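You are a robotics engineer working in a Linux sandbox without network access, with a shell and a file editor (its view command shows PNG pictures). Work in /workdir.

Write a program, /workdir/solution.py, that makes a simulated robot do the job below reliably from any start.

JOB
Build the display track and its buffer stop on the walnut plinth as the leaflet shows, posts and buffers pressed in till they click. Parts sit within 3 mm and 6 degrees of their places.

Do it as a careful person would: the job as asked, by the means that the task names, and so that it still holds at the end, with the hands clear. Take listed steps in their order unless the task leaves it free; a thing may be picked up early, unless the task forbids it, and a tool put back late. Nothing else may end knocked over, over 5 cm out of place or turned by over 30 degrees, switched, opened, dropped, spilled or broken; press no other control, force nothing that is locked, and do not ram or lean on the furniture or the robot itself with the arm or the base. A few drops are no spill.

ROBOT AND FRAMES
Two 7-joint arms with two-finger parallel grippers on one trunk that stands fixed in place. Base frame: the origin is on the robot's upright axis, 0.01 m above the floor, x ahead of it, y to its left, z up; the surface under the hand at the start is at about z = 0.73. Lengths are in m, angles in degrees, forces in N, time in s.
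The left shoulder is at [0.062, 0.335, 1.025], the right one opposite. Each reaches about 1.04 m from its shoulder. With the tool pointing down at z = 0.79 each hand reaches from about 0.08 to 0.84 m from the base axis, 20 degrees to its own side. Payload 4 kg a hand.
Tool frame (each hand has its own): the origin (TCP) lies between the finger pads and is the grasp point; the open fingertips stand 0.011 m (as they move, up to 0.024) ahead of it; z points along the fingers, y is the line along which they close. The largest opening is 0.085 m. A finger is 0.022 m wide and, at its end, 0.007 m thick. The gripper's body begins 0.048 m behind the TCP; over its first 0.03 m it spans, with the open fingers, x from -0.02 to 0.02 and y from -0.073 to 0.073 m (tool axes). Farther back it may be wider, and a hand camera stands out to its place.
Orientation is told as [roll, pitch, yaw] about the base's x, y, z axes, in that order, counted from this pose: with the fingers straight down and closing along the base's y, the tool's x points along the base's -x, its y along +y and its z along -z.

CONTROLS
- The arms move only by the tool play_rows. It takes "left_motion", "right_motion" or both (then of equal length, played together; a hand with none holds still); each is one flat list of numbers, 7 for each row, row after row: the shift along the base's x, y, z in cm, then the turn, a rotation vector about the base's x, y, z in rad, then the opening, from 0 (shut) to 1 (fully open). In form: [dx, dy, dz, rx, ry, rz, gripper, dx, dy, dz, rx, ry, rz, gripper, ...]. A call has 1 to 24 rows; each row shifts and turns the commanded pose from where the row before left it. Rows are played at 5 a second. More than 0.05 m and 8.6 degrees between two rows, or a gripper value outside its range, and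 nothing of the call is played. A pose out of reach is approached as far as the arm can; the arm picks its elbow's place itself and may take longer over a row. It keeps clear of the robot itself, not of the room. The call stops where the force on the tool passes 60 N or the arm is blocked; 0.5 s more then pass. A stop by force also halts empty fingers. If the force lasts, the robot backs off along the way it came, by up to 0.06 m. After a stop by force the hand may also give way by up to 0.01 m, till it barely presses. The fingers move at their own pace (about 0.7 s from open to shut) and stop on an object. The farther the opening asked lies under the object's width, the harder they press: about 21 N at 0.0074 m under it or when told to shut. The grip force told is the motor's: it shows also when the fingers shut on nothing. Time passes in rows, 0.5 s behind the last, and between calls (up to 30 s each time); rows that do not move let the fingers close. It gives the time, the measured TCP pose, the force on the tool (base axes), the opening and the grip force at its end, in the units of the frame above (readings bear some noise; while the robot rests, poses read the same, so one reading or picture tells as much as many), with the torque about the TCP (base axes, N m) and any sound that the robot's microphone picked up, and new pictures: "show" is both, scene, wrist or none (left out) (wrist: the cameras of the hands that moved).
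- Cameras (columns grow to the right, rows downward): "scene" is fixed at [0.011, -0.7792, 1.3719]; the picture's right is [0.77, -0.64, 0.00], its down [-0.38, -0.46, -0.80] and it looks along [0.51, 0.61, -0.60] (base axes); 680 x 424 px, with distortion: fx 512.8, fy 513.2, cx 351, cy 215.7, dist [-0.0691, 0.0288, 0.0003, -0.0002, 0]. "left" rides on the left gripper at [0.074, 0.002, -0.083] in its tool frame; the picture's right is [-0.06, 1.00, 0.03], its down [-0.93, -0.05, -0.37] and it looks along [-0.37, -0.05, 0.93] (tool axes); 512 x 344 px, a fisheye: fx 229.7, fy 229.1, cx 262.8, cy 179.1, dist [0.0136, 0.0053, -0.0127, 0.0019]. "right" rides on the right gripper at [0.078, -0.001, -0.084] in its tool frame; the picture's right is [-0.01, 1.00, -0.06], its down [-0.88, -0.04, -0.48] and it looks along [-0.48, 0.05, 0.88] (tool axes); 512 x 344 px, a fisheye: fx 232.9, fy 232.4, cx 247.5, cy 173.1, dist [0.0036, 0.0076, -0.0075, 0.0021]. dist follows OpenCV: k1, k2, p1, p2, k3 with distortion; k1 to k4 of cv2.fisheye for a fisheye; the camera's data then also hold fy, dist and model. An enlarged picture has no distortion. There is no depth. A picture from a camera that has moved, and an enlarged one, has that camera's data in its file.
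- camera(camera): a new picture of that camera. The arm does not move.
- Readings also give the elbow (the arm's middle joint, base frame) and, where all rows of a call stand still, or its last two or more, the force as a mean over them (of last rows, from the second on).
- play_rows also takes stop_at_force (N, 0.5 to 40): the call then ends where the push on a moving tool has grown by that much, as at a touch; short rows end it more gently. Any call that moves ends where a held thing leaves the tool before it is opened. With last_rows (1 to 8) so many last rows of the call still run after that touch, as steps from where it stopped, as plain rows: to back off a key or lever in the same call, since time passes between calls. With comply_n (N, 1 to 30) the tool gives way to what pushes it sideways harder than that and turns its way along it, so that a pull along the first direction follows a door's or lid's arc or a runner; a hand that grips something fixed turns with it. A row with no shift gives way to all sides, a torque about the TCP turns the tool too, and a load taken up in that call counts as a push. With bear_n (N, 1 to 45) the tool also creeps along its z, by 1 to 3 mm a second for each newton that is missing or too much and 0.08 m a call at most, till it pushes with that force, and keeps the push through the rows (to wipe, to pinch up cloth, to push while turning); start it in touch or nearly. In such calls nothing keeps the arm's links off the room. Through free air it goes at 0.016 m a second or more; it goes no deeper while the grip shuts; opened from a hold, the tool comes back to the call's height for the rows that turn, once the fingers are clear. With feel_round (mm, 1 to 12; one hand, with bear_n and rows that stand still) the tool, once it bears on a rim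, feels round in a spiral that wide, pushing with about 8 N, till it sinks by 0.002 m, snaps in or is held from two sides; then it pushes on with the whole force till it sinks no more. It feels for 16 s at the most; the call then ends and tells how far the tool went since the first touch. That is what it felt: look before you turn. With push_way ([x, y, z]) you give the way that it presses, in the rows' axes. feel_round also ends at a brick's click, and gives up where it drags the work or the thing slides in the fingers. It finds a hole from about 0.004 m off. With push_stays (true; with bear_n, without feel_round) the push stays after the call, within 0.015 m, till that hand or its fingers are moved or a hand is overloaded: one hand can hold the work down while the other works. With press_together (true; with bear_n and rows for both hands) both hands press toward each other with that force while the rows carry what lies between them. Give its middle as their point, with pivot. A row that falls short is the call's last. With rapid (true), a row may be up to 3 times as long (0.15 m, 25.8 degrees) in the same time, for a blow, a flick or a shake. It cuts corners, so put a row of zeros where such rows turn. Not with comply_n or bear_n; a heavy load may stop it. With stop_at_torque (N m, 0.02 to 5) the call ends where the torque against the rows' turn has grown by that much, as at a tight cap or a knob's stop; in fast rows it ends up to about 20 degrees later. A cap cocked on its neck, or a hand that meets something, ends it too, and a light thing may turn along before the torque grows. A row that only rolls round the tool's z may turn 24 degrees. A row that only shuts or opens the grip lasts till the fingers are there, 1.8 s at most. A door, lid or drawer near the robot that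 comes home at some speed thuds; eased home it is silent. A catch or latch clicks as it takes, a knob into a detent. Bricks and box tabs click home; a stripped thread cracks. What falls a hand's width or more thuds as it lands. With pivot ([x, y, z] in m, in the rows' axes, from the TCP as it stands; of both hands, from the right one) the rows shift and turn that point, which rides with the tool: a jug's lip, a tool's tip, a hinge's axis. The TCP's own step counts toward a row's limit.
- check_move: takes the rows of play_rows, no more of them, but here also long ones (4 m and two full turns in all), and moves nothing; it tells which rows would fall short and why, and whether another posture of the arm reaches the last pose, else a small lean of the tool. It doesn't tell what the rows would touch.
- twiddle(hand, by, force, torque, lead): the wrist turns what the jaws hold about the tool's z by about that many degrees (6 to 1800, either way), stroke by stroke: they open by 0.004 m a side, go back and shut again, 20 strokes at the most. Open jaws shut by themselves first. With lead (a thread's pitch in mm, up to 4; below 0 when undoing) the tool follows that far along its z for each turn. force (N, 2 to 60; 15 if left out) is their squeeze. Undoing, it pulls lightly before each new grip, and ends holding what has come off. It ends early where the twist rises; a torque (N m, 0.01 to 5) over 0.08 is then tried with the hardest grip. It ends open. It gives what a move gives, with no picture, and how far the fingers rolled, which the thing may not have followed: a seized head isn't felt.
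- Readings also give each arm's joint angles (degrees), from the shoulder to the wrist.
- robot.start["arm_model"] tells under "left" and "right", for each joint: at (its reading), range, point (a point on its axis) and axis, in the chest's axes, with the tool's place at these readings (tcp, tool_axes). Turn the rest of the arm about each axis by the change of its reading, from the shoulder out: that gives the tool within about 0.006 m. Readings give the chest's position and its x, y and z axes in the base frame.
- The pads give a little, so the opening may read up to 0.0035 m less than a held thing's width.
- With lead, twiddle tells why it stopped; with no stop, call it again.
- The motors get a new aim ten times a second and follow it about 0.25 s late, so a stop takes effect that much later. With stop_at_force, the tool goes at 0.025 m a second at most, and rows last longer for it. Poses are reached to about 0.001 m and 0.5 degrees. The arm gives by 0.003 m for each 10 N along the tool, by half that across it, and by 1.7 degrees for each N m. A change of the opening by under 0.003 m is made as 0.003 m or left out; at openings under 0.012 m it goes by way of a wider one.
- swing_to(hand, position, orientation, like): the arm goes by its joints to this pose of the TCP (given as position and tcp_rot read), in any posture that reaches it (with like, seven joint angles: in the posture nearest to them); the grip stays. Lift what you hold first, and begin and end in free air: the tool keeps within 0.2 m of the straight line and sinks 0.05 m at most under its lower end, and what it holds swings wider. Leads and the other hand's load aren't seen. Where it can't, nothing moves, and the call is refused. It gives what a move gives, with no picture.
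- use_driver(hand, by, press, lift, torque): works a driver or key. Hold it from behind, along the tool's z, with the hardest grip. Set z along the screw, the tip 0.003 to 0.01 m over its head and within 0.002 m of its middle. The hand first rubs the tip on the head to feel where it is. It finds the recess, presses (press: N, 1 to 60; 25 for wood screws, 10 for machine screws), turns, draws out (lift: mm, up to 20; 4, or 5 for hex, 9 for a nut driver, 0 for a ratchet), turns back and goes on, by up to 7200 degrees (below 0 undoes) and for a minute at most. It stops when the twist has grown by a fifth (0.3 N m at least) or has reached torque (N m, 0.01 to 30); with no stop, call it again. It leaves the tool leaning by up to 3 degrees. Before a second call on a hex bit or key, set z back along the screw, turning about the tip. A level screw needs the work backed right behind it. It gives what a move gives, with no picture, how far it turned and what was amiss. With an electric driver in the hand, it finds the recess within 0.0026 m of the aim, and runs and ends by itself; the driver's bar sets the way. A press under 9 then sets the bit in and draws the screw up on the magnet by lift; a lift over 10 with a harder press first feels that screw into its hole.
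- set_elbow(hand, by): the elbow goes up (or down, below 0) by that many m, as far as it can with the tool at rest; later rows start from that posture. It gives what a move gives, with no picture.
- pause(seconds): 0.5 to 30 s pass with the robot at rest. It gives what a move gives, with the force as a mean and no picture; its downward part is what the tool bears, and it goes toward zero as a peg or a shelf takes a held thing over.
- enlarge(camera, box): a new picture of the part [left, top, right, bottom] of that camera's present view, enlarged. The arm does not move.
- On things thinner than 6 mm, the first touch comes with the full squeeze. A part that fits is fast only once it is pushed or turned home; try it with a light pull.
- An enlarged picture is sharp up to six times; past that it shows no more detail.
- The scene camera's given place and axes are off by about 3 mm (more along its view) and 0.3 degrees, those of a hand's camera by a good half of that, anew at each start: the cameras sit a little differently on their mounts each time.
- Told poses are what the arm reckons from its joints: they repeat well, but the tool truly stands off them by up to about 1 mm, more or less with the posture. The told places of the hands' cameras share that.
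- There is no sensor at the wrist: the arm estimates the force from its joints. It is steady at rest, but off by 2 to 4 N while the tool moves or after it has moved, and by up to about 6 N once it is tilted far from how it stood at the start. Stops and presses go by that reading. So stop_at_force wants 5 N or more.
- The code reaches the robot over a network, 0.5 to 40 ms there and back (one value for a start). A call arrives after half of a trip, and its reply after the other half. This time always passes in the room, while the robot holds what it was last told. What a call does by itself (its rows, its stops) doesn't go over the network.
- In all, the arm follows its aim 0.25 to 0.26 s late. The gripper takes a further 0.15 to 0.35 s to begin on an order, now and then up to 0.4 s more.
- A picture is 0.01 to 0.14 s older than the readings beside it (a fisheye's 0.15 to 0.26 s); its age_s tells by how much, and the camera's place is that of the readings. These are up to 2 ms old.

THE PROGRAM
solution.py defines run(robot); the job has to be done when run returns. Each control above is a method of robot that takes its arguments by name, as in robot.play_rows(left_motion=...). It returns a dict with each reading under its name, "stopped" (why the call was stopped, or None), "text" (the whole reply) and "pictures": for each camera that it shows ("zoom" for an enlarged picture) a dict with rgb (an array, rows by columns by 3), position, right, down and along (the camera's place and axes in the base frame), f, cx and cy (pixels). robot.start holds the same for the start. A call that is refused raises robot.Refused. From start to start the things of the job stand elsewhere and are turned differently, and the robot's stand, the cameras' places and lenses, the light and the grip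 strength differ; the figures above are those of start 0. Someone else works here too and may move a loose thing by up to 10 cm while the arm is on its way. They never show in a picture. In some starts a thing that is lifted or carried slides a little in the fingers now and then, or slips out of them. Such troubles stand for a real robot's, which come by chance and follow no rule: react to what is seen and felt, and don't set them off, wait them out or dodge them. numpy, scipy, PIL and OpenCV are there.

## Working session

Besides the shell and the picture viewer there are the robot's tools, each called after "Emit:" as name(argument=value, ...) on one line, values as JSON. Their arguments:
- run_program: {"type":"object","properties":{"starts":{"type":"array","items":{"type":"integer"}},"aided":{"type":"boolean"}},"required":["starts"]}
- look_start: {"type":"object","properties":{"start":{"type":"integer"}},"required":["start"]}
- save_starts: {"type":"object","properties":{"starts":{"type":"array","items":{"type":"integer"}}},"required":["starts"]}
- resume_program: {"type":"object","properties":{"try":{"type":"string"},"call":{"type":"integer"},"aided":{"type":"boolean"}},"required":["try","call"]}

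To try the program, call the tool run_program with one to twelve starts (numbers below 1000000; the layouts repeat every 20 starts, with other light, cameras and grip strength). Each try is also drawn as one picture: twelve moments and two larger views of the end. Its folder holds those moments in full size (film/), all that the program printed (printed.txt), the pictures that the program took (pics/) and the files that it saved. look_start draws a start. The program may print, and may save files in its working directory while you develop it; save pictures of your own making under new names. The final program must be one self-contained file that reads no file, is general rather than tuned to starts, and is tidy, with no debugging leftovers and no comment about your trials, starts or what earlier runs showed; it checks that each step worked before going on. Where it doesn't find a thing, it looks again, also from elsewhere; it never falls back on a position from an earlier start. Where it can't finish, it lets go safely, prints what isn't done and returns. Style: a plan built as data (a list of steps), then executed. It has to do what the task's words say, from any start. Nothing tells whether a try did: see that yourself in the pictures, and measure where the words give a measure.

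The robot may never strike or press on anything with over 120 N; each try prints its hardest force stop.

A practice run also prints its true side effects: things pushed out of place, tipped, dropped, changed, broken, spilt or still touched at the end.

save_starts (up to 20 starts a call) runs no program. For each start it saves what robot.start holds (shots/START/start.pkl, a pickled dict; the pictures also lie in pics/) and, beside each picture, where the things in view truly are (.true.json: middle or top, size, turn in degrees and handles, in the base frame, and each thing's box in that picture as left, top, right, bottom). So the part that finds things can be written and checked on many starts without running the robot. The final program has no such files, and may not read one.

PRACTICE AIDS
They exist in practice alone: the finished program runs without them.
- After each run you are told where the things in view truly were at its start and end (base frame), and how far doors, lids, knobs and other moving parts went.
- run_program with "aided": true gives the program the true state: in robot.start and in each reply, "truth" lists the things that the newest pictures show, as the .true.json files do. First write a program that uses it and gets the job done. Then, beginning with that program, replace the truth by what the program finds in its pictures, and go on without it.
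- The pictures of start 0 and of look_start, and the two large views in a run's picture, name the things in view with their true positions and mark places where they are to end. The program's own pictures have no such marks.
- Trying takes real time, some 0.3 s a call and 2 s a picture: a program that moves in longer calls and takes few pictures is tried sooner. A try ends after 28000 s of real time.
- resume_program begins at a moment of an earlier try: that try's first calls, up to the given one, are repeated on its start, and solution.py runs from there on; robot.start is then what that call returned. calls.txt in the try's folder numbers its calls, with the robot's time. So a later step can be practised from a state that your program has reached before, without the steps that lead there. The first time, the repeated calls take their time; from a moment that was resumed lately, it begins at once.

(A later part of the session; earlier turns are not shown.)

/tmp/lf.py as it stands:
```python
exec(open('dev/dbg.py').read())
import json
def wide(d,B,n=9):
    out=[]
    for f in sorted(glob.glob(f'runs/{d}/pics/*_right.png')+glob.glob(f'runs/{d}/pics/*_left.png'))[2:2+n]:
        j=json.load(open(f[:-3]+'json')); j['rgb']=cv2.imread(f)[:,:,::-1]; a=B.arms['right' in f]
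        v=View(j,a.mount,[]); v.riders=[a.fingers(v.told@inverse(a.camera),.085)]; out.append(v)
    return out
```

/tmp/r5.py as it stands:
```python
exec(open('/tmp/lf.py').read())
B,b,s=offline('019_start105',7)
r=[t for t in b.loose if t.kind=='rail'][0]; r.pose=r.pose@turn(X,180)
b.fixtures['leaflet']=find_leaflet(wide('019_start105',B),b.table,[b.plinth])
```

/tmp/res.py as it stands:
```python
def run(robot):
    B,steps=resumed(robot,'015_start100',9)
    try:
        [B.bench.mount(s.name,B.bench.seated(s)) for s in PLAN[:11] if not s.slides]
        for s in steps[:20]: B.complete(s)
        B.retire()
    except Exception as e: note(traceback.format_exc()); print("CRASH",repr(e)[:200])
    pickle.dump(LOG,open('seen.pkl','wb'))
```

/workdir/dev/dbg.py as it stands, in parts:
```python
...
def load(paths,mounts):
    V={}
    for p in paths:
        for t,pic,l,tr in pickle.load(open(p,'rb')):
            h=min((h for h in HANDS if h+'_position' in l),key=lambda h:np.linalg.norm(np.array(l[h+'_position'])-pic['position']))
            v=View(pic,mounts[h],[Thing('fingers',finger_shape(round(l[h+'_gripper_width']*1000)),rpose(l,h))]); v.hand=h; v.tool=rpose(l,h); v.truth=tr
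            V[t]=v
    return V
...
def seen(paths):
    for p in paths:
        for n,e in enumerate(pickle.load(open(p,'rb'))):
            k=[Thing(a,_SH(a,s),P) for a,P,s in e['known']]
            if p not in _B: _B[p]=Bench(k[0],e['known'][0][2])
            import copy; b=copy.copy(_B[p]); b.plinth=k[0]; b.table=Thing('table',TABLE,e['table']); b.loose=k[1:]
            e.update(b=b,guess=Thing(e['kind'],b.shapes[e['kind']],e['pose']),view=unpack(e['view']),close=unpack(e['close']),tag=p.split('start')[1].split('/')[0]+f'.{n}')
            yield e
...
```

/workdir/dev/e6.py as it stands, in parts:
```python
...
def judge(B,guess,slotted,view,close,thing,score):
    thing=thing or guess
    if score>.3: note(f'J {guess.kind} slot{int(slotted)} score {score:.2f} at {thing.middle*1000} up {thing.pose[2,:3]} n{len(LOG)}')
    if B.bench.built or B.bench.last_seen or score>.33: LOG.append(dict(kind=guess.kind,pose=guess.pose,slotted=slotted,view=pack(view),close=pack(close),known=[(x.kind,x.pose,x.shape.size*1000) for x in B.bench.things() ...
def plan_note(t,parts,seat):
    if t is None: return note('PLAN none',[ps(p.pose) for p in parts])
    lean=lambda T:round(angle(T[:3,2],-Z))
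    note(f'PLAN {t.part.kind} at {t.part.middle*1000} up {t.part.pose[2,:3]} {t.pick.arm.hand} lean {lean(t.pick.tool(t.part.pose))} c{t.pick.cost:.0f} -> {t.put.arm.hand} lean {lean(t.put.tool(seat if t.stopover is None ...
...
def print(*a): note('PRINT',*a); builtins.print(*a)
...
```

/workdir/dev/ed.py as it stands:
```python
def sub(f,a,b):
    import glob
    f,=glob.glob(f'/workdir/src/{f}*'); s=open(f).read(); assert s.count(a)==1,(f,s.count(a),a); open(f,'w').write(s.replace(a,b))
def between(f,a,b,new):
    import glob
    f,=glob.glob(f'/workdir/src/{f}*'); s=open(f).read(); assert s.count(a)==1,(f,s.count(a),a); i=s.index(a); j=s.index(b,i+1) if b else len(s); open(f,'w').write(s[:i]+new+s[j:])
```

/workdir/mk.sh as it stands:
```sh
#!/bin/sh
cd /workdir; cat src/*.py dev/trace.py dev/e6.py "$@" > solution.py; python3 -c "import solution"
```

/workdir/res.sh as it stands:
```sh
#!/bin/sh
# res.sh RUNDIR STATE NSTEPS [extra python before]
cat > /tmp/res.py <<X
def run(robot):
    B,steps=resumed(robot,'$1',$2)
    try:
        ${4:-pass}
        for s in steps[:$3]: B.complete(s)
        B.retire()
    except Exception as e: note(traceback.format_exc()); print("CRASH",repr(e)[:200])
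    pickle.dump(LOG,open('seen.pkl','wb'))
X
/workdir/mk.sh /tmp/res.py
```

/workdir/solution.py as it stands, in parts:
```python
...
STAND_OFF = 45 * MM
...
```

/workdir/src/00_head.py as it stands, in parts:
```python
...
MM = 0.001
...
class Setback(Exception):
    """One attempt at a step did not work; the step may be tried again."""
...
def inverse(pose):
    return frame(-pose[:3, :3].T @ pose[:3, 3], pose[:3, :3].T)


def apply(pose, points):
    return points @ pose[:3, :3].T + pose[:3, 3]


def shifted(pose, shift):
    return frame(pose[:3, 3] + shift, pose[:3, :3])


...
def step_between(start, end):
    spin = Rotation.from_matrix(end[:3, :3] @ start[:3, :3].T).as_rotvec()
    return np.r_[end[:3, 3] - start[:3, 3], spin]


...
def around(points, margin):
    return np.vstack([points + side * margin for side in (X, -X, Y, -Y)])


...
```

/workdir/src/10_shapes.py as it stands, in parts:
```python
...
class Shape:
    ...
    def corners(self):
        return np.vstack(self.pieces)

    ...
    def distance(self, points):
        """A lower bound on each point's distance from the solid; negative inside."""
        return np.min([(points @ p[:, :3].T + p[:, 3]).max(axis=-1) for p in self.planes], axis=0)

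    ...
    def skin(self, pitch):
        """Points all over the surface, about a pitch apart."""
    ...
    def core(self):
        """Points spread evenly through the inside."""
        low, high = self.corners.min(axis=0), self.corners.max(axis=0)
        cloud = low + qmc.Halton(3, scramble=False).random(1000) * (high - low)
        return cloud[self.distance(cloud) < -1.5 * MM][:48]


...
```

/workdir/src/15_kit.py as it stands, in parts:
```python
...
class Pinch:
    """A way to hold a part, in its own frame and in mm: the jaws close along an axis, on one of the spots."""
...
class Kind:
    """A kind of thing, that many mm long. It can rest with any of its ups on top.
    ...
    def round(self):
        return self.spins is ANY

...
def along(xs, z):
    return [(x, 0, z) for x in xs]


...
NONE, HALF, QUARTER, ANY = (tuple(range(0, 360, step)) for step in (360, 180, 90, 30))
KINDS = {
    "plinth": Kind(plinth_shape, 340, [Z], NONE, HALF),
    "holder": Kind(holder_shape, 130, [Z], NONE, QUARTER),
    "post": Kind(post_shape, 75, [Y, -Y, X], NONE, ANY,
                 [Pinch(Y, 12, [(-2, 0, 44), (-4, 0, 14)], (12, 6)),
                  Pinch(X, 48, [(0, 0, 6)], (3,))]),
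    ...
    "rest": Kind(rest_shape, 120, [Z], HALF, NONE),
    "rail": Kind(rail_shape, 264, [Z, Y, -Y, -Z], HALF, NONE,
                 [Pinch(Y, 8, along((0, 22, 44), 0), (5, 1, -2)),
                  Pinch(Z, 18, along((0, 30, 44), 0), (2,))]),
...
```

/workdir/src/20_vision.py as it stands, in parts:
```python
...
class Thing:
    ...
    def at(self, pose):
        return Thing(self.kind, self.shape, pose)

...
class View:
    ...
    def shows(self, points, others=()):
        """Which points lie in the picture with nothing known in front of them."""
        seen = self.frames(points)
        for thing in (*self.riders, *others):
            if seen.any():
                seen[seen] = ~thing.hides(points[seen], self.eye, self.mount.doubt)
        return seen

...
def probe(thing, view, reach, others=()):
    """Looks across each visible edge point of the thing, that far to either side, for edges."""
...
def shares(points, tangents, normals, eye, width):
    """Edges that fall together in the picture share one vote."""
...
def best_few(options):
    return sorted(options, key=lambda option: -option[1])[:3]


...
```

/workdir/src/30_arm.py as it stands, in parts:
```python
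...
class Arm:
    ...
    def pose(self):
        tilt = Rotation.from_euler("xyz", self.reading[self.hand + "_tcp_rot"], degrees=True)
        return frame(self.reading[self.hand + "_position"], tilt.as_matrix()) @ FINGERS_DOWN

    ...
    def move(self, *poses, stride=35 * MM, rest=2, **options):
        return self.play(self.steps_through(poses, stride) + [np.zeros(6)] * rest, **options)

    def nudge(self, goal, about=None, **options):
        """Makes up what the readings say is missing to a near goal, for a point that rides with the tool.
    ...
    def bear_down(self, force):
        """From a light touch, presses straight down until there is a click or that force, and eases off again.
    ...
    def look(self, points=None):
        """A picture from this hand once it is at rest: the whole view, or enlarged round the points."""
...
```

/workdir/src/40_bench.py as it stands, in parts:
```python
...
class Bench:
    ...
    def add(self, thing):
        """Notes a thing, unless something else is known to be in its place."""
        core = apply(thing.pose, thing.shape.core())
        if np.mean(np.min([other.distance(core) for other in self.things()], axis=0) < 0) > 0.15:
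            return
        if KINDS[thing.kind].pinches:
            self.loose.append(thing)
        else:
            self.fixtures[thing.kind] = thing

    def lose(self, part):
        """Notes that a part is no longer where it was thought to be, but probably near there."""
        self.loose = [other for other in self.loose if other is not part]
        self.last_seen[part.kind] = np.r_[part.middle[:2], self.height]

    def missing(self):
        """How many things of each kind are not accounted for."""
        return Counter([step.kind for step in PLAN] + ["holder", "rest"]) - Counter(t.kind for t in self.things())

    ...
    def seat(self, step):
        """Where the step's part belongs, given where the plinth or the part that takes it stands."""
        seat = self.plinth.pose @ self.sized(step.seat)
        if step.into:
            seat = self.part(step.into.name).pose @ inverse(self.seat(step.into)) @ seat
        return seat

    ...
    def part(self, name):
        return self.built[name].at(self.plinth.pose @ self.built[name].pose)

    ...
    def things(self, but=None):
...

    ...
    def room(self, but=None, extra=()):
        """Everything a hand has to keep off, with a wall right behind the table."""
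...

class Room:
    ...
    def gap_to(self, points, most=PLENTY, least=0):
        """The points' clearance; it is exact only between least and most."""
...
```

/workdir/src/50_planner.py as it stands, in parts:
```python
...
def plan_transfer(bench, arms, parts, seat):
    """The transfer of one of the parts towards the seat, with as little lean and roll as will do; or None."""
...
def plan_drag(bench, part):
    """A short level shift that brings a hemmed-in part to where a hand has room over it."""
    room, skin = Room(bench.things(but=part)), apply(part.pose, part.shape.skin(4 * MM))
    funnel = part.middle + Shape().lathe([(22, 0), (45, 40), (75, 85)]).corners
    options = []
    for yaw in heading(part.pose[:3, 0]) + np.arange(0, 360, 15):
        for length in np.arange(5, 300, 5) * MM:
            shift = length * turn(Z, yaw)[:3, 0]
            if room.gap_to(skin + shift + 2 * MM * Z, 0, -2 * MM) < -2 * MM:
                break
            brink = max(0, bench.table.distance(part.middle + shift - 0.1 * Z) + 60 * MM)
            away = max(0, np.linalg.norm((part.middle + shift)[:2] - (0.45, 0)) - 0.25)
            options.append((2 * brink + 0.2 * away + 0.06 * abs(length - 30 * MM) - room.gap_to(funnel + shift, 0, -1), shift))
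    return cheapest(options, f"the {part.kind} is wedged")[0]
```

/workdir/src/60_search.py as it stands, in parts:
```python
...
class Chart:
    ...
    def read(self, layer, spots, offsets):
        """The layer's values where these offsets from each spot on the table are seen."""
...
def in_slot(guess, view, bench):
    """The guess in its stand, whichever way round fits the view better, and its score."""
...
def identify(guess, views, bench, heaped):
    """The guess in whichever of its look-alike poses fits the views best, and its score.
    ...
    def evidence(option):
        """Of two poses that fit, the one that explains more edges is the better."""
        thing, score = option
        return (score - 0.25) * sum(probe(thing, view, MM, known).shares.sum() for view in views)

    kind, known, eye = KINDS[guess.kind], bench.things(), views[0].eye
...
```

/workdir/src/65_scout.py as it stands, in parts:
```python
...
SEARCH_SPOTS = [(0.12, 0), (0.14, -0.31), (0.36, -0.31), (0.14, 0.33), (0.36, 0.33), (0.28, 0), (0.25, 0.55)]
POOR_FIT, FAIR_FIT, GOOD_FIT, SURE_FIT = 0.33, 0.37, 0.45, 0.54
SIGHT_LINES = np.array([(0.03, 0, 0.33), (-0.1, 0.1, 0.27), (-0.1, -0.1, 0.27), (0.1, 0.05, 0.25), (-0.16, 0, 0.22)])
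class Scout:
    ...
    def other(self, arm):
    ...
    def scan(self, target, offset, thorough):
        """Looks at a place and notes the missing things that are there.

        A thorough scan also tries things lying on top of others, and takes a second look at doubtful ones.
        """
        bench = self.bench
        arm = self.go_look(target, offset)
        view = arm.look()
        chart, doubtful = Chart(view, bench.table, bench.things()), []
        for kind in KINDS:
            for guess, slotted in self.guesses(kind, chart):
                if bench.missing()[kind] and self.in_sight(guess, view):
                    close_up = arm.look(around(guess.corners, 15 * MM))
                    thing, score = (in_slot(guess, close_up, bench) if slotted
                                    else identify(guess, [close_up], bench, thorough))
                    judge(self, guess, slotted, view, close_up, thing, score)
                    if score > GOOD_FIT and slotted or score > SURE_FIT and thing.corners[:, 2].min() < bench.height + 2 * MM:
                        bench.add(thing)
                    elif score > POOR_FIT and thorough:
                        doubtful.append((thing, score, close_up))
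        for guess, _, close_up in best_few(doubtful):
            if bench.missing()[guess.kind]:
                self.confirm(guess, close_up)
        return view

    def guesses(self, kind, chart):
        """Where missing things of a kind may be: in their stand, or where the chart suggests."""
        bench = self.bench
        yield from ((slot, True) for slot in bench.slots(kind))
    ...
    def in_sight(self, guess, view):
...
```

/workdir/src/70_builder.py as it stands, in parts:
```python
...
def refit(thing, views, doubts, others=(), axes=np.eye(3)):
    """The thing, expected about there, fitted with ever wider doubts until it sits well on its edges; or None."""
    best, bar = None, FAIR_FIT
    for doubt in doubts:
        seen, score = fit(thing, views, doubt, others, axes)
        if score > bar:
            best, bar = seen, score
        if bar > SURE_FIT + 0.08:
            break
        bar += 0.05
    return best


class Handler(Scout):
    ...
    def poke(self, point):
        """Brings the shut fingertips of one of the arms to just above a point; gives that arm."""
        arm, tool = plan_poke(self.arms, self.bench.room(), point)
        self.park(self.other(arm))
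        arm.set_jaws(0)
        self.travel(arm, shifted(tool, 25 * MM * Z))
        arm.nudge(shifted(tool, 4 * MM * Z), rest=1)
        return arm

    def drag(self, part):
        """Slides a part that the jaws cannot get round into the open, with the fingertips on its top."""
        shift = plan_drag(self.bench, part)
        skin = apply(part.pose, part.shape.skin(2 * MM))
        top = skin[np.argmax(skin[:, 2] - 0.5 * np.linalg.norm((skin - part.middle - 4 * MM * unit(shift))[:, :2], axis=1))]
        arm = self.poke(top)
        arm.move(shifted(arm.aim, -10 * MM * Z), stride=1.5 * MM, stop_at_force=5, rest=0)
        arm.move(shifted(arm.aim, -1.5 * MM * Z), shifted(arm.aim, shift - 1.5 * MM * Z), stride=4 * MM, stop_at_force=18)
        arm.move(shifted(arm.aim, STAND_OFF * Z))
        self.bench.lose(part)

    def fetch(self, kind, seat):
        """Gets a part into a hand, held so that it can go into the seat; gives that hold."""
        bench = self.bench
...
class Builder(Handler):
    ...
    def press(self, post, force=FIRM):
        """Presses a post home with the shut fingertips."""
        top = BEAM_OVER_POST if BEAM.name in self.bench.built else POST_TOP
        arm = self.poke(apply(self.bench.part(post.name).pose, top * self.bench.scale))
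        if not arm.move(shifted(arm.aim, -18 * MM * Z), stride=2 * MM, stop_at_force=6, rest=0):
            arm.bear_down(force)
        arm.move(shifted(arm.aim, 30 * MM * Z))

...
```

```bash
cd /workdir && export OMP_NUM_THREADS=1 && python3 - <<'E'
import pickle,numpy as np
U=pickle.load(open('dev/ups.pkl','rb'))
N={(0,0,1):'Z',(0,0,-1):'-Z',(0,1,0):'Y',(0,-1,0):'Y',(1,0,0):'X'}
for tag,kind,opts in U:
    if not opts or max(o[2] for o in opts)<.45: continue
    O=[(N[tuple(np.round(o[0]).astype(int))],o[2],o[3]) for o in opts]
    if kind=='rail': O=[o for o in O if o[0]!='-Z']
    picks=[max(O,key=lambda o:(o[1]-.25)*o[2]**p)[0] for p in (1,.5,.3,0)]
    if len(set(picks))>1: print(tag,kind,picks,[f'{a} {b:.2f} {c:.0f}' for a,b,c in O])
from collections import Counter
print(Counter((k,N[tuple(np.round(max(o,key=lambda o:(o[2]-.25)*o[3])[0]).astype(int))]) for t,k,o in U if o and max(x[2] for x in o)>.54))
E
```

```text
10.8 sleeper ['Z', 'Z', 'Z', 'Y'] ['Y 0.56 209', 'Y 0.85 123', 'Z 0.83 212']
10.28 sleeper ['Z', 'Z', '-Z', '-Z'] ['Y 0.63 95', '-Z 0.92 62', 'Z 0.71 170']
11.25 sleeper ['Z', 'Z', 'Z', '-Z'] ['Y 0.62 107', '-Z 0.79 76', 'Z 0.72 170']
11.26 sleeper ['Z', 'Z', 'Z', '-Z'] ['Y 0.67 139', '-Z 0.83 112', 'Z 0.81 207']
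14.42 sleeper ['Z', 'Z', '-Z', '-Z'] ['Y 0.66 100', '-Z 0.90 62', 'Z 0.65 164']
16.27 sleeper ['Z', 'Z', 'Z', '-Z'] ['Y 0.64 110', '-Z 0.85 77', 'Z 0.79 165']
2.8 sleeper ['Z', 'Z', 'Z', 'Y'] ['Y 0.53 223', 'Y 0.85 136', 'Z 0.82 225']
2.31 sleeper ['Z', 'Z', 'Z', '-Z'] ['Y 0.59 155', '-Z 0.80 101', 'Z 0.75 207']
4.40 sleeper ['Z', 'Z', 'Z', '-Z'] ['Y 0.62 122', '-Z 0.75 96', 'Z 0.73 196']
5.39 sleeper ['Z', 'Z', 'Z', '-Z'] ['Y 0.67 145', '-Z 0.77 122', 'Z 0.76 225']
5.40 sleeper ['Z', 'Z', 'Z', 'Y'] ['-Z 0.65 124', 'Y 0.67 137', 'Z 0.65 230']
6.6 sleeper ['Z', 'Z', 'Z', 'Y'] ['Y 0.59 197', 'Y 0.86 125', 'Z 0.84 200']
100.13 sleeper ['Z', 'Z', '-Z', '-Z'] ['Y 0.67 102', '-Z 0.95 70', 'Z 0.77 164']
100.18 sleeper ['Z', 'Z', 'Z', '-Z'] ['Y 0.64 95', '-Z 0.94 62', 'Z 0.80 172']
100.19 sleeper ['Z', 'Z', 'Z', '-Z'] ['Y 0.65 95', '-Z 0.95 62', 'Z 0.77 172']
100.20 sleeper ['Z', 'Z', 'Z', '-Z'] ['Y 0.65 95', '-Z 0.95 62', 'Z 0.77 171']
100.21 sleeper ['Z', 'Z', 'Z', '-Z'] ['Y 0.66 95', '-Z 0.95 62', 'Z 0.77 171']
100.22 sleeper ['Z', 'Z', 'Z', '-Z'] ['Y 0.65 95', '-Z 0.95 62', 'Z 0.77 171']
100.23 sleeper ['Z', 'Z', 'Z', '-Z'] ['Y 0.64 96', '-Z 0.95 62', 'Z 0.78 171']
100.24 sleeper ['Z', 'Z', 'Z', '-Z'] ['Y 0.65 95', '-Z 0.95 62', 'Z 0.77 171']
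100.25 sleeper ['Z', 'Z', 'Z', '-Z'] ['Y 0.66 95', '-Z 0.95 62', 'Z 0.77 171']
100.26 sleeper ['Z', 'Z', 'Z', '-Z'] ['Y 0.65 95', '-Z 0.95 62', 'Z 0.78 171']
100.27 sleeper ['Z', 'Z', 'Z', '-Z'] ['Y 0.66 95', '-Z 0.95 62', 'Z 0.78 171']
100.28 sleeper ['Z', 'Z', 'Z', '-Z'] ['Y 0.65 95', '-Z 0.95 62', 'Z 0.78 171']
100.29 sleeper ['Z', 'Z', 'Z', '-Z'] ['Y 0.66 96', '-Z 0.95 62', 'Z 0.77 172']
100.30 sleeper ['Z', 'Z', 'Z', '-Z'] ['Y 0.65 95', '-Z 0.95 62', 'Z 0.77 172']
100.31 sleeper ['Z', 'Z', 'Z', '-Z'] ['Y 0.65 95', '-Z 0.95 62', 'Z 0.77 172']
100.32 sleeper ['Z', 'Z', 'Z', '-Z'] ['Y 0.65 95', '-Z 0.95 62', 'Z 0.78 172']
100.33 sleeper ['Z', 'Z', 'Z', '-Z'] ['Y 0.65 96', '-Z 0.95 62', 'Z 0.78 171']
100.34 sleeper ['Z', 'Z', 'Z', '-Z'] ['Y 0.66 95', '-Z 0.95 62', 'Z 0.78 172']
100.35 sleeper ['Z', 'Z', 'Z', '-Z'] ['Y 0.65 95', '-Z 0.95 62', 'Z 0.78 171']
100.36 sleeper ['Z', 'Z', 'Z', '-Z'] ['Y 0.67 95', '-Z 0.94 62', 'Z 0.79 173']
100.37 sleeper ['Z', 'Z', 'Z', '-Z'] ['Y 0.66 95', '-Z 0.95 62', 'Z 0.77 171']
100.38 sleeper ['Z', 'Z', 'Z', '-Z'] ['Y 0.65 95', '-Z 0.95 62', 'Z 0.77 172']
100.39 sleeper ['Z', 'Z', 'Z', '-Z'] ['Y 0.66 95', '-Z 0.95 62', 'Z 0.78 171']
100.40 sleeper ['Z', 'Z', 'Z', '-Z'] ['Y 0.66 95', '-Z 0.95 62', 'Z 0.77 171']
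100.41 sleeper ['Z', 'Z', 'Z', '-Z'] ['Y 0.65 96', '-Z 0.95 62', 'Z 0.78 172']
100.42 sleeper ['Z', 'Z', '-Z', '-Z'] ['Y 0.65 95', '-Z 0.94 62', 'Z 0.75 172']
100.43 sleeper ['Z', 'Z', 'Z', '-Z'] ['Y 0.65 97', '-Z 0.94 62', 'Z 0.78 172']
100.44 sleeper ['Z', 'Z', 'Z', '-Z'] ['Y 0.65 95', '-Z 0.95 62', 'Z 0.77 171']
100.45 sleeper ['Z', 'Z', 'Z', '-Z'] ['Y 0.65 95', '-Z 0.95 62', 'Z 0.78 171']
100.46 sleeper ['Z', 'Z', 'Z', '-Z'] ['Y 0.67 95', '-Z 0.94 62', 'Z 0.76 172']
100.47 sleeper ['Z', 'Z', 'Z', '-Z'] ['Y 0.66 95', '-Z 0.94 62', 'Z 0.78 172']
100.48 sleeper ['Z', 'Z', 'Z', '-Z'] ['Y 0.66 95', '-Z 0.95 62', 'Z 0.77 171']
100.49 sleeper ['Z', 'Z', 'Z', '-Z'] ['Y 0.65 95', '-Z 0.95 62', 'Z 0.77 172']
100.50 sleeper ['Z', 'Z', 'Z', '-Z'] ['Y 0.65 95', '-Z 0.95 62', 'Z 0.78 172']
100.51 sleeper ['Z', 'Z', 'Z', '-Z'] ['Y 0.65 95', '-Z 0.95 62', 'Z 0.77 171']
100.52 sleeper ['Z', 'Z', 'Z', '-Z'] ['Y 0.66 95', '-Z 0.94 62', 'Z 0.77 172']
101.13 sleeper ['Z', 'Z', 'Z', '-Z'] ['Y 0.68 104', '-Z 0.93 72', 'Z 0.82 169']
102.1 sleeper ['Z', 'Z', 'Z', 'Y'] ['Y 0.53 223', 'Y 0.82 136', 'Z 0.80 225']
102.14 sleeper ['Z', 'Z', 'Z', '-Z'] ['Y 0.59 108', '-Z 0.78 72', 'Z 0.71 162']
103.17 sleeper ['Z', 'Z', 'Z', '-Z'] ['Y 0.63 110', '-Z 0.94 71', 'Z 0.86 169']
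104.1 sleeper ['Z', 'Z', 'Z', 'Y'] ['-Z 0.65 124', 'Y 0.79 125', 'Z 0.78 212']
104.14 sleeper ['Z', 'Z', 'Z', '-Z'] ['Y 0.64 144', '-Z 0.75 119', 'Z 0.74 221']
104.16 sleeper ['Z', 'Z', 'Z', 'Y'] ['-Z 0.53 129', 'Y 0.63 134', 'Z 0.62 230']
104.17 sleeper ['Z', 'Z', 'Z', '-Z'] ['Y 0.68 141', '-Z 0.79 112', 'Z 0.79 219']
105.23 rail ['Y', 'Z', 'Z', 'Z'] ['Z 0.66 132', 'Y 0.52 202']
105.30 rail ['Y', 'Z', 'Z', 'Z'] ['Y 0.49 194', 'Z 0.68 129', 'Y 0.49 240']
105.41 rail ['Y', 'Y', 'Y', 'Z'] ['Y 0.40 205', 'Z 0.58 132', 'Y 0.53 239']
106.12 sleeper ['Z', 'Z', '-Z', '-Z'] ['Y 0.72 116', '-Z 0.78 104', 'Z 0.66 212']
106.15 sleeper ['Z', 'Z', 'Z', '-Z'] ['Y 0.62 162', '-Z 0.79 111', 'Z 0.72 212']
107.1 sleeper ['Z', 'Z', 'Z', 'Y'] ['Y 0.56 202', 'Y 0.85 125', 'Z 0.82 211']
107.14 sleeper ['Z', 'Z', 'Z', 'Y'] ['Y 0.53 210', 'Y 0.81 128', 'Z 0.76 224']
108.8 sleeper ['Z', 'Z', 'Z', 'Y'] ['-Z 0.65 121', 'Y 0.71 136', 'Z 0.68 236']
108.16 sleeper ['Z', 'Z', '-Z', '-Z'] ['Y 0.58 98', '-Z 0.81 67', 'Z 0.66 161']
Counter({('sleeper', 'Z'): 138, ('beam', 'Y'): 17, ('rail', 'Z'): 5, ('rail', '-Z'): 5, ('beam', 'Z'): 5, ('rail', 'Y'): 2})
```

```bash
cd /workdir && export OMP_NUM_THREADS=1 && python3 - <<'E'
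exec(open('dev/ed.py').read())
sub('15','''Kind(rail_shape, 264, [Z, Y, -Y, -Z], HALF, NONE,
                 [Pinch(Y, 8, along((0, 22, 44), 0), (5, 1, -2)),''','''Kind(rail_shape, 264, [Z, Y, -Y], HALF, NONE,
                 [Pinch(Y, 8, along((0, 22, 44), 0), (5, 1, -2, -5)),''')
sub('60','''        """Of two poses that fit, the one that explains more edges is the better."""
        thing, score = option
        return (score - 0.25) * sum(probe(thing, view, MM, known).shares.sum() for view in views)
''','''        """Of two poses that fit, the one that explains more edges is the better; but a rail's edges are all alike."""
        thing, score = option
        if thing.kind == "rail":
            return score
        return (score - 0.25) * sum(probe(thing, view, MM, known).shares.sum() for view in views)
''')
sub('50','''            options.append((2 * brink + 0.2 * away + 0.06 * abs(length - 30 * MM) - room.gap_to(funnel + shift, 0, -1), shift))''',
'''            crowding = -room.gap_to(funnel + shift, 0, -1)
            options.append((50 * (brink + crowding) + 3 * away + abs(length - 30 * MM), shift))''')
E
python3 - <<'E'
exec(open('/tmp/r5.py').read())
print(plan_drag(b,r)*1000); t=plan_transfer(b,B.arms,[r],b.seat(s)); plan_note(t,[r],b.seat(s))
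for e in seen(['runs/012_start5/seen.pkl','runs/019_start105/seen.pkl']):
    if e['tag'] in('5.47','105.36','105.23','105.30','105.41','105.46','105.27'):
        t,sc=identify(e['guess'],[e['close']],e['b'],False); v=e['close']; k=e['b'].things()
        print(e['tag'],round(sc,2),t.pose[2,:3],apply(inverse(e['b'].plinth.pose),t.middle)*1000,v.shows(apply(t.pose,t.shape.core()),k).mean(),len(probe(t,v,MM,k).points)/len(probe(t,v,MM).points),[x.kind for x in k].count('rail'))
E
```

```text
[  56.35 -228.14    0.  ]
PLAN none ['[628.07 144.91 745.89] [  1.99  -0.07 103.88]']
5.47 0.58 [-0.    0.04  1.  ] [-32.44  68.14 -10.54] 0.7916666666666666 0.671875 1
105.23 0.66 [ 0. -0.  1.] [  3.82  86.09 -10.92] 1.0 1.0 1
105.27 0.59 [ 0.01  1.   -0.01] [ 38.78  76.3  -15.62] 0.7291666666666666 0.6303724928366762 1
105.30 0.68 [0.   0.03 1.  ] [ 72.23  85.02 -10.89] 1.0 1.0 1
105.36 0.49 [0.   0.06 1.  ] [-24.85  69.32 -10.34] 0.9583333333333334 0.6770833333333334 1
105.41 0.58 [0.   0.02 1.  ] [132.26  85.26 -11.15] 1.0 1.0 1
105.46 0.62 [-0.    0.03  1.  ] [121.47  81.66 -11.2 ] 1.0 1.0 1
```

```bash
cd /workdir && export OMP_NUM_THREADS=1 && python3 - <<'E'
exec(open('dev/ed.py').read())
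between('65','''        for kind in KINDS:
            for guess, slotted''','''        for guess, _, close_up in best_few''','''        for kind in KINDS:
            likely = []
            for guess, slotted in self.guesses(kind, chart):
                if bench.missing()[kind] and self.in_sight(guess, view):
                    close_up = arm.look(around(guess.corners, 15 * MM))
                    thing, score = (in_slot(guess, close_up, bench) if slotted
                                    else identify(guess, [close_up], bench, thorough))
                    judge(self, guess, slotted, view, close_up, thing, score)
                    on_table = thing.corners[:, 2].min() < bench.height + 2 * MM
                    if score > GOOD_FIT and slotted or score > CLEAR_FIT and on_table:
                        bench.add(thing)
                    elif score > SURE_FIT and on_table:
                        likely.append((thing, score))
                    elif score > POOR_FIT and thorough:
                        doubtful.append((thing, score, close_up))
            for thing, _ in best_few(likely):
                if bench.missing()[kind]:
                    bench.add(thing)
''')
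sub('65','POOR_FIT, FAIR_FIT, GOOD_FIT, SURE_FIT = 0.33, 0.37, 0.45, 0.54','POOR_FIT, FAIR_FIT, GOOD_FIT, SURE_FIT, CLEAR_FIT = 0.33, 0.37, 0.45, 0.54, 0.62')
sub('70','bar > SURE_FIT + 0.08','bar > CLEAR_FIT')
sub('40','''        core = apply(thing.pose, thing.shape.core())
        if np.mean(np.min([other.distance(core) for other in self.things()], axis=0) < 0) > 0.15:
            return
''','''        for points, depth in ((thing.shape.core(), 0), (thing.shape.skin(4 * MM), 1.5 * MM)):
            gaps = np.min([other.distance(apply(thing.pose, points)) for other in self.things()], axis=0)
            if np.mean(gaps < -depth) > 0.15:
                return
''')
sub('70','''        arm.nudge(shifted(tool, 4 * MM * Z), rest=1)
        return arm
''','''        arm.nudge(shifted(tool, 15 * MM * Z), rest=1)
        arm.move(shifted(arm.aim, -30 * MM * Z), stride=2 * MM, stop_at_force=6, rest=0)
        if abs(step_between(tool, arm.pose)[2]) > 5 * MM:
            arm.move(shifted(arm.aim, STAND_OFF * Z))
            raise Setback("the fingertips did not meet the part")
        return arm
''')
sub('70','Brings the shut fingertips of one of the arms to just above a point; gives that arm.','Touches a point from above with the shut fingertips of one of the arms; gives that arm.')
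sub('70','''        arm = self.poke(top)
        arm.move(shifted(arm.aim, -10 * MM * Z), stride=1.5 * MM, stop_at_force=5, rest=0)
        arm.move(shifted(arm.aim, -1.5 * MM * Z), shifted(arm.aim, shift - 1.5 * MM * Z), stride=4 * MM, stop_at_force=18)
        arm.move(shifted(arm.aim, STAND_OFF * Z))
        self.bench.lose(part)
''','''        try:
            arm = self.poke(top)
        finally:
            self.bench.lose(part)
        arm.move(shifted(arm.aim, -1.5 * MM * Z), shifted(arm.aim, shift - 1.5 * MM * Z), stride=4 * MM, stop_at_force=18)
        arm.move(shifted(arm.aim, STAND_OFF * Z))
        self.bench.lose(part.at(shifted(part.pose, shift)))
''')
sub('70','''        if not arm.move(shifted(arm.aim, -18 * MM * Z), stride=2 * MM, stop_at_force=6, rest=0):
            arm.bear_down(force)
''','''        arm.bear_down(force)
''')
E
./res.sh 019_start108 8 6
```

```text
(no output)
```

Emit:
resume_program(try="019_start108", call=301)

```text
start 108: the program ran to its end; ended at 3184 s after 1881 calls; force stops 0; side effects: none; picture: runs/021_start108/film.png
truly, at the start (base frame, m): walnut track plinth middle [0.546, 0.114, 0.751], turned -86.0 degrees; oak sleeper middle [0.389, 0.294, 0.749], turned -52.0 degrees; oak sleeper middle [0.514, 0.459, 0.749], turned -179.0 degrees; oak sleeper middle [0.379, 0.529, 0.749], turned -35.0 degrees; oak sleeper middle [0.416, -0.258, 0.749], turned 38.0 degrees; oak sleeper middle [0.629, 0.463, 0.749], turned -131.0 degrees; oak sleeper middle [0.719, 0.378, 0.749], turned -103.0 degrees; black rail middle [0.367, 0.093, 0.756], turned -83.0 degrees; black rail middle [0.404, 0.098, 0.756], turned -83.0 degrees; red stop beam middle [0.446, 0.368, 0.748], turned -14.0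 degrees; brass stop lantern middle [0.557, -0.105, 0.759], turned 161.0 degrees; buffer stop post middle [0.555, -0.18, 0.784], turned 67.0 degrees; buffer stop post middle [0.605, -0.201, 0.784], turned 67.0 degrees; black buffer middle [0.393, -0.134, 0.749], turned 78.0 degrees; black buffer middle [0.65, -0.27, 0.749], turned -143.0 degrees; grooved rail holder middle [0.385, 0.096, 0.747], turned -83.0 degrees
truly, at the end (base frame, m): walnut track plinth middle [0.545, 0.112, 0.751], turned -88.0 degrees; oak sleeper middle [0.539, 0.246, 0.763], turned -88.0 degrees; oak sleeper middle [0.544, 0.12, 0.763], turned 92.0 degrees; oak sleeper middle [0.541, 0.204, 0.763], turned -88.0 degrees; oak sleeper middle [0.546, 0.078, 0.763], turned -88.0 degrees; oak sleeper middle [0.543, 0.162, 0.763], turned -88.0 degrees; oak sleeper middle [0.547, 0.036, 0.763], turned 92.0 degrees; black rail middle [0.509, 0.137, 0.774], turned -88.0 degrees; black rail middle [0.578, 0.14, 0.774], turned -88.0 degrees; red stop beam middle [0.446, 0.368, 0.748], turned -14.0 degrees; black buffer middle [0.393, -0.134, 0.749], turned 78.0 degrees; black buffer middle [0.65, -0.27, 0.749], turned -143.0 degrees; black pin cap middle [0.372, 0.697, 0.749], turned -74.0 degrees; black pin cap middle [0.456, 0.729, 0.749], turned -119.0 degrees; black pin cap middle [0.461, 0.632, 0.749], turned -51.0 degrees; walnut piston crosshead middle [0.324, 0.792, 0.762], turned -54.0 degrees
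post 1: the post is not in its seat
post 2: no post was found
post 2: no post was found
post 2: no post was found
post 2: no post was found
post 2: no post was found
post 2: no post was found
CRASH Setback('post 2 failed 6 times')
```

```bash
cd /workdir && X='^lined|fit' W=170 ./tv.sh 021_start108 "STEP post 1" 75
```

```text
STEP post 1 call 301 state 0 cpu 1 missing {}
PLAN post at [554.12 -177.86 785.9] up [-0 -0 1] right lean 0 c0 -> right lean 0 c0
#303 l n13 d[-205.5 297.2 23.1] -> [320.1 499.6 981.9] F[0.1 0.2 -0.4] w84.8 g0.1 
#304 r n4 -> [320.1 -499.2 982.1] F[0 1.3 0.1] w25.6 g0 
#306 r n15 d[233 319.7 -123.6] -> [552.8 -179.4 858.7] F[1.2 1.6 -0.9] w25.6 g0 
#308 r n2 d[1.4 -1.1 -16.2] -> [554.5 -181 842.6] F[0.4 1.2 -0.3] w25.6 g0 
#309 r n1 d[0.6 1.8 -30.3] saf8 -> [554.8 -179 812.2] F[0.6 0.2 0.5] w25.6 g0 
#310 r n5 -> [554.8 -179 812.1] F[0.6 0.2 0.5] w11.6 g43.3 
#311 r n6 d[0 0 45] -> [554.8 -178.4 857.4] F[-0.1 1 -1.3] w11.6 g43.9 
#313 r n23 d[49.2 169.7 -7.1] -> [602.7 -8.7 851.1] F[-0.7 0.4 0.1] w11.6 g43.7 
#315 r n5 d[-0.5 -3.2 -21] -> [602.7 -12.2 829.7] F[0.5 1.1 -0.9] w11.6 g43.4 
#317 r n2 d[1.1 0.6 -3.4] -> [604.1 -11.2 826.5] F[1.1 1.6 -0.5] w11.6 g43.8 
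#318 r n2 d[-0.4 -0.3 -2.2] -> [603.3 -11.8 824.3] F[0.3 2.4 -1.1] w11.6 g43.5 
#319 r n8 d[0 0.1 -14.6] saf7 -> [603.6 -11.6 823.6] F[0 3 0.1] w11.6 g43.9  FORCE@4
missing 9.9
#320 r n1 d[0 0 -1.2] -> [603.6 -11.6 823.6] F[-0.4 2.8 1.8] w11.6 g43.6 
bear [0 0 0] [-0 0.1 -0]
#321 r n1 d[0 0 -1.2] -> [603.6 -11.6 823.6] F[-0.8 2.5 3.5] w11.6 g44.1 
bear [0 0 0] [-0 0.1 -0]
#322 r n1 d[0 0 -1.2] -> [603.7 -11.7 823.5] F[-1.7 1.8 6.5] w11.6 g43.7 
bear [0.1 -0.1 -0.1] [0.1 0.1 -0]
#323 r n1 d[-0.1 0.1 -1.2] -> [603.7 -11.8 823.4] F[-2.2 1.6 7.9] w11.6 g43.8 
bear [0.1 -0.2 -0.2] [0.1 0.1 -0]
#324 r n1 d[-0.1 0.2 -1.2] -> [603.8 -11.9 823.3] F[-2.6 1.4 9.2] w11.6 g43.7 
bear [0.2 -0.3 -0.3] [0.1 0.1 -0]
#325 r n1 d[-0.2 0.3 -1.2] -> [603.7 -11.9 823.3] F[-2.5 0.4 10.9] w11.6 g44 
bear [0.1 -0.3 -0.3] [0.1 0.1 -0]
#326 r n1 d[-0.1 0.3 -1.2] -> [603.7 -12 823.2] F[-2.7 0.2 12.3] w11.6 g43.6 
bear [0.1 -0.4 -0.4] [0.1 0.1 -0]
#327 r n1 d[-0.1 0.4 -1.2] -> [603.7 -12.1 823.1] F[-3.2 0 13.8] w11.6 g44.3 
bear [0.1 -0.5 -0.5] [0.1 0.1 -0]
#328 r n1 d[-0.1 0.5 -1.2] -> [603.7 -11.7 821.5] F[-4.1 -1.8 13.3] w11.6 g43.7 
bear [0.1 -0.1 -2.1] [-0.2 0.2 0.1]
#329 r n1 d[-0.1 0.1 -1.2] -> [603.5 -11.6 821.5] F[-3.6 -1.4 15.3] w11.6 g43.6 
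bear [-0.1 0 -2.1] [-0.2 -0 0.1]
#330 r n1 d[0.1 0 -1.2] -> [603.8 -11.4 821.3] F[-5.4 -2.5 17.2] w11.6 g43.7 
bear [0.2 0.2 -2.3] [-0.4 0.2 0.1]
#331 r n1 d[-0.2 -0.2 -1.2] -> [603.6 -11.6 820.6] F[-4.7 -1.9 17.5] w11.6 g43.5 
bear [0 0 -3] [-0.3 0.1 0.1]
#332 r n1 d[0 0 -1.2] -> [603.6 -11.6 820.6] F[-5.2 -2 19.5] w11.6 g43.7 
bear [0 0 -3] [-0.3 -0 0.1]
#333 r n1 d[0 0 -1.2] -> [603.7 -11.6 820.4] F[-5.6 -2.2 20.7] w11.6 g43.9 
bear [0.1 0 -3.2] [-0.2 -0 0.1]
#334 r n1 d[-0.1 0 -1.2] -> [603.7 -11.6 820.2] F[-5.9 -2.3 22] w11.6 g43.2 
bear [0.1 0 -3.4] [-0.2 0.1 0.1]
#335 r n1 d[-0.1 0 -1.2] -> [603.7 -11.6 820.1] F[-6.5 -2.8 23.7] w11.6 g43.8 
bear [0.1 0 -3.5] [-0.2 0.1 0.1]
#336 r n1 d[-0.1 0 0] -> [603.8 -11.6 820.1] F[-6.4 -2.7 23.8] w11.6 g44.2 
#337 r n2 -> [603.8 -11.6 820.1] F[-6.4 -2.6 23.8] w11.6 g44.2 
#339 r n4 -> [603.6 -11.6 820.1] F[-0.5 1.7 0.3] w18.4 g0.1 
#340 r n6 d[-0.2 2.5 44.9] -> [602.3 -7.1 849] F[-0.2 2.3 -0.1] w18.4 g0.1 
seen post 1 [-0 -0.2 7.2] [-0.2 0.7 0.2] short 7.2 off 0.8
#342 r n4 -> [602.3 -7.2 849.1] F[-0.3 2.1 0] w11.6 g43.9 
#344 r n3 d[1.6 -6.8 29.9] -> [603.6 -13.3 879.1] F[-1.2 3.6 -3.9] w11.6 g43.7 
#345 r n2 d[0.3 -0.7 -10.1] -> [604.2 -14.7 869.3] F[-0.6 1.8 -4] w11.6 g43.6 
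#346 r n16 d[0 0 -30] saf6 -> [603.9 -15.2 852.7] F[1 1.5 0.6] w11.6 g44.3  FORCE@11
#347 r n1 d[0 0 -1.2] -> [604 -15.1 852.7] F[0.7 1.4 2.2] w11.6 g44 
bear [0.1 0.1 0] [-0.1 -0 -0.1]
#348 r n1 d[-0.1 -0.1 -1.2] -> [604 -15.1 852.7] F[0.4 1.4 3.9] w11.6 g44 
bear [0.1 0.1 0] [-0.1 -0 -0.1]
#349 r n1 d[-0.1 -0.1 -1.2] -> [604 -15.1 852.6] F[-0.1 1.1 5.3] w11.6 g43.7 
bear [0.1 0.1 -0.1] [-0.1 -0 0.4]
#350 r n1 d[-0.1 -0.1 -1.2] -> [604 -15.1 852.6] F[-0.2 1 6.7] w11.6 g43.9 
bear [0.1 0.1 -0.1] [-0.1 -0 0.3]
#351 r n1 d[-0.1 -0.1 -1.2] -> [604.1 -15.1 852.6] F[-0.5 0.8 8.2] w11.6 g43.9 
bear [0.2 0.1 -0.1] [-0.1 0.1 0.3]
#352 r n1 d[-0.2 -0.1 -1.2] -> [603.9 -15.1 852.5] F[-0.2 1.3 9.2] w11.6 g44.1 
bear [0 0.1 -0.2] [0 -0.1 0.4]
#353 r n1 d[0 -0.1 -1.2] -> [604.1 -15.1 851.6] F[-1.2 1.1 10.5] w11.6 g44 
bear [0.2 0.1 -1.1] [0 -0.1 0.5]
#354 r n1 d[-0.2 -0.1 -1.2] -> [604.1 -15 851.6] F[-1.4 1 11.5] w11.6 g43.7 
bear [0.2 0.2 -1.1] [0 -0.1 0.5]
#355 r n1 d[-0.2 -0.2 -1.2] -> [604.2 -15 851.6] F[-1.8 0.9 12.9] w11.6 g43.5 
bear [0.3 0.2 -1.1] [0 -0.1 0.5]
#356 r n1 d[-0.3 -0.2 -1.2] -> [604 -15.2 851.3] F[-1.6 0.8 14.2] w11.6 g43.7 
```

```bash
cd /workdir && W=600 ./tr.sh 021_start108 "STEP post 1" 6 | sed -E 's/bear [^|]*\| //g'
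```

```text
STEP post 1 call 301 state 0 cpu 1 | PLAN post at [554 -177 785 ] up [-0. -0. 1.] right lean 0 c0 -> right lean 0 c0 | [fit1 post 0.34] [fit2 post 0.47] [fit3 post 0.34] [fit4 post 0.54] [fit5 post 0.36] [fit9 post 0.48] m9.9 bear [-0.1 0. -
STEP post 1 call 375 state 1 cpu 6 missing {'post': 1} | FOUND state 2 | PLAN post at [602 -198 786] up [-0. -0. 1.] right lean 0 c0 -> right lean 0 c1 | [fit66 post 0.37] [fit67 post 0.43] [fit68 post 0.52] [fit69 post 0.53] [fit70 post 0.51] [fit74 post 0.45] m9.9 b
STEP post 2 call 457 state 3 cpu 26 missing {'post': 1} | J post slot0 score 0.37 at [698 882 765 ] up [1. -0.01 0.01] n33 | J post slot0 score 0.33 at [690 825 764 ] up [1. -0.07 -0. ] n34 | J post slot0 score 0.35 at [637 810 765] up [1. -0.02 -0.05] n35 | J post slot2 score 0.32 at [637 815 763] up [0.99 -0.03 -0.1 ] n37 | J beam slot0 score 0.34 at [408 99.68 752] up [-0. 0.03 -1. ] n42 | J beam slot0 score 0.33 at [588 -165 749] up [0.03 -1. -0.06] n44 | J rest slot0 score 0.70 at [386 96.77 748] up [-0. 0.01 1. ] n45 | J lantern slot0 score 0.72 at [555 -102 759] up [-0. 0. 1.] n46 | J b
STEP post 2 call 749 state 4 cpu 261 missing {'post': 1} | J post slot0 score 0.30 at [632 -43.41 775] up [0.93 0.01 -0.36] n137 | J post slot0 score 0.36 at [697 870 765] up [1. -0.01 0.02] n146 | J post slot0 score 0.36 at [630 806 765] up [1. 0. 0.01] n148 | J post slot2 score 0.31 at [637 807 765] up [1. -0. 0.02] n149 | J beam slot0 score 0.33 at [407 98.79 752] up [-0. 0.04 -1. ] n155 | J rest slot0 score 0.75 at [385 95.87 748] up [-0. 0.01 1. ] n158 | J lantern slot0 score 0.73 at [555 -104 759] up [-0. -0. 1.] n159 | J buffer slot0 score 0.71 at [391 -133 749 ] up [0.98 -0. 0.21] n160
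STEP post 2 call 1039 state 5 cpu 504 missing {'post': 1} | J post slot0 score 0.31 at [642 -49.45 782] up [-0.32 -0.93 0.19] n248 | J post slot0 score 0.38 at [695 847 765] up [1. 0.03 -0.04] n257 | J post slot0 score 0.37 at [637 811 765] up [1. -0.06 -0. ] n258 | J post slot2 score 0.33 at [637 815 763] up [0.99 -0.05 -0.09] n261 | J beam slot0 score 0.33 at [407 99.05 752 ] up [-0. 0.04 -1. ] n266 | J rest slot0 score 0.73 at [385 96.1 748] up [-0. 0.01 1. ] n269 | J lantern slot0 score 0.72 at [555 -103 759] up [-0. -0. 1.] n270 | J buffer slot0 score 0.71 at [391 -132 749] up [0.98 -0. 0
```

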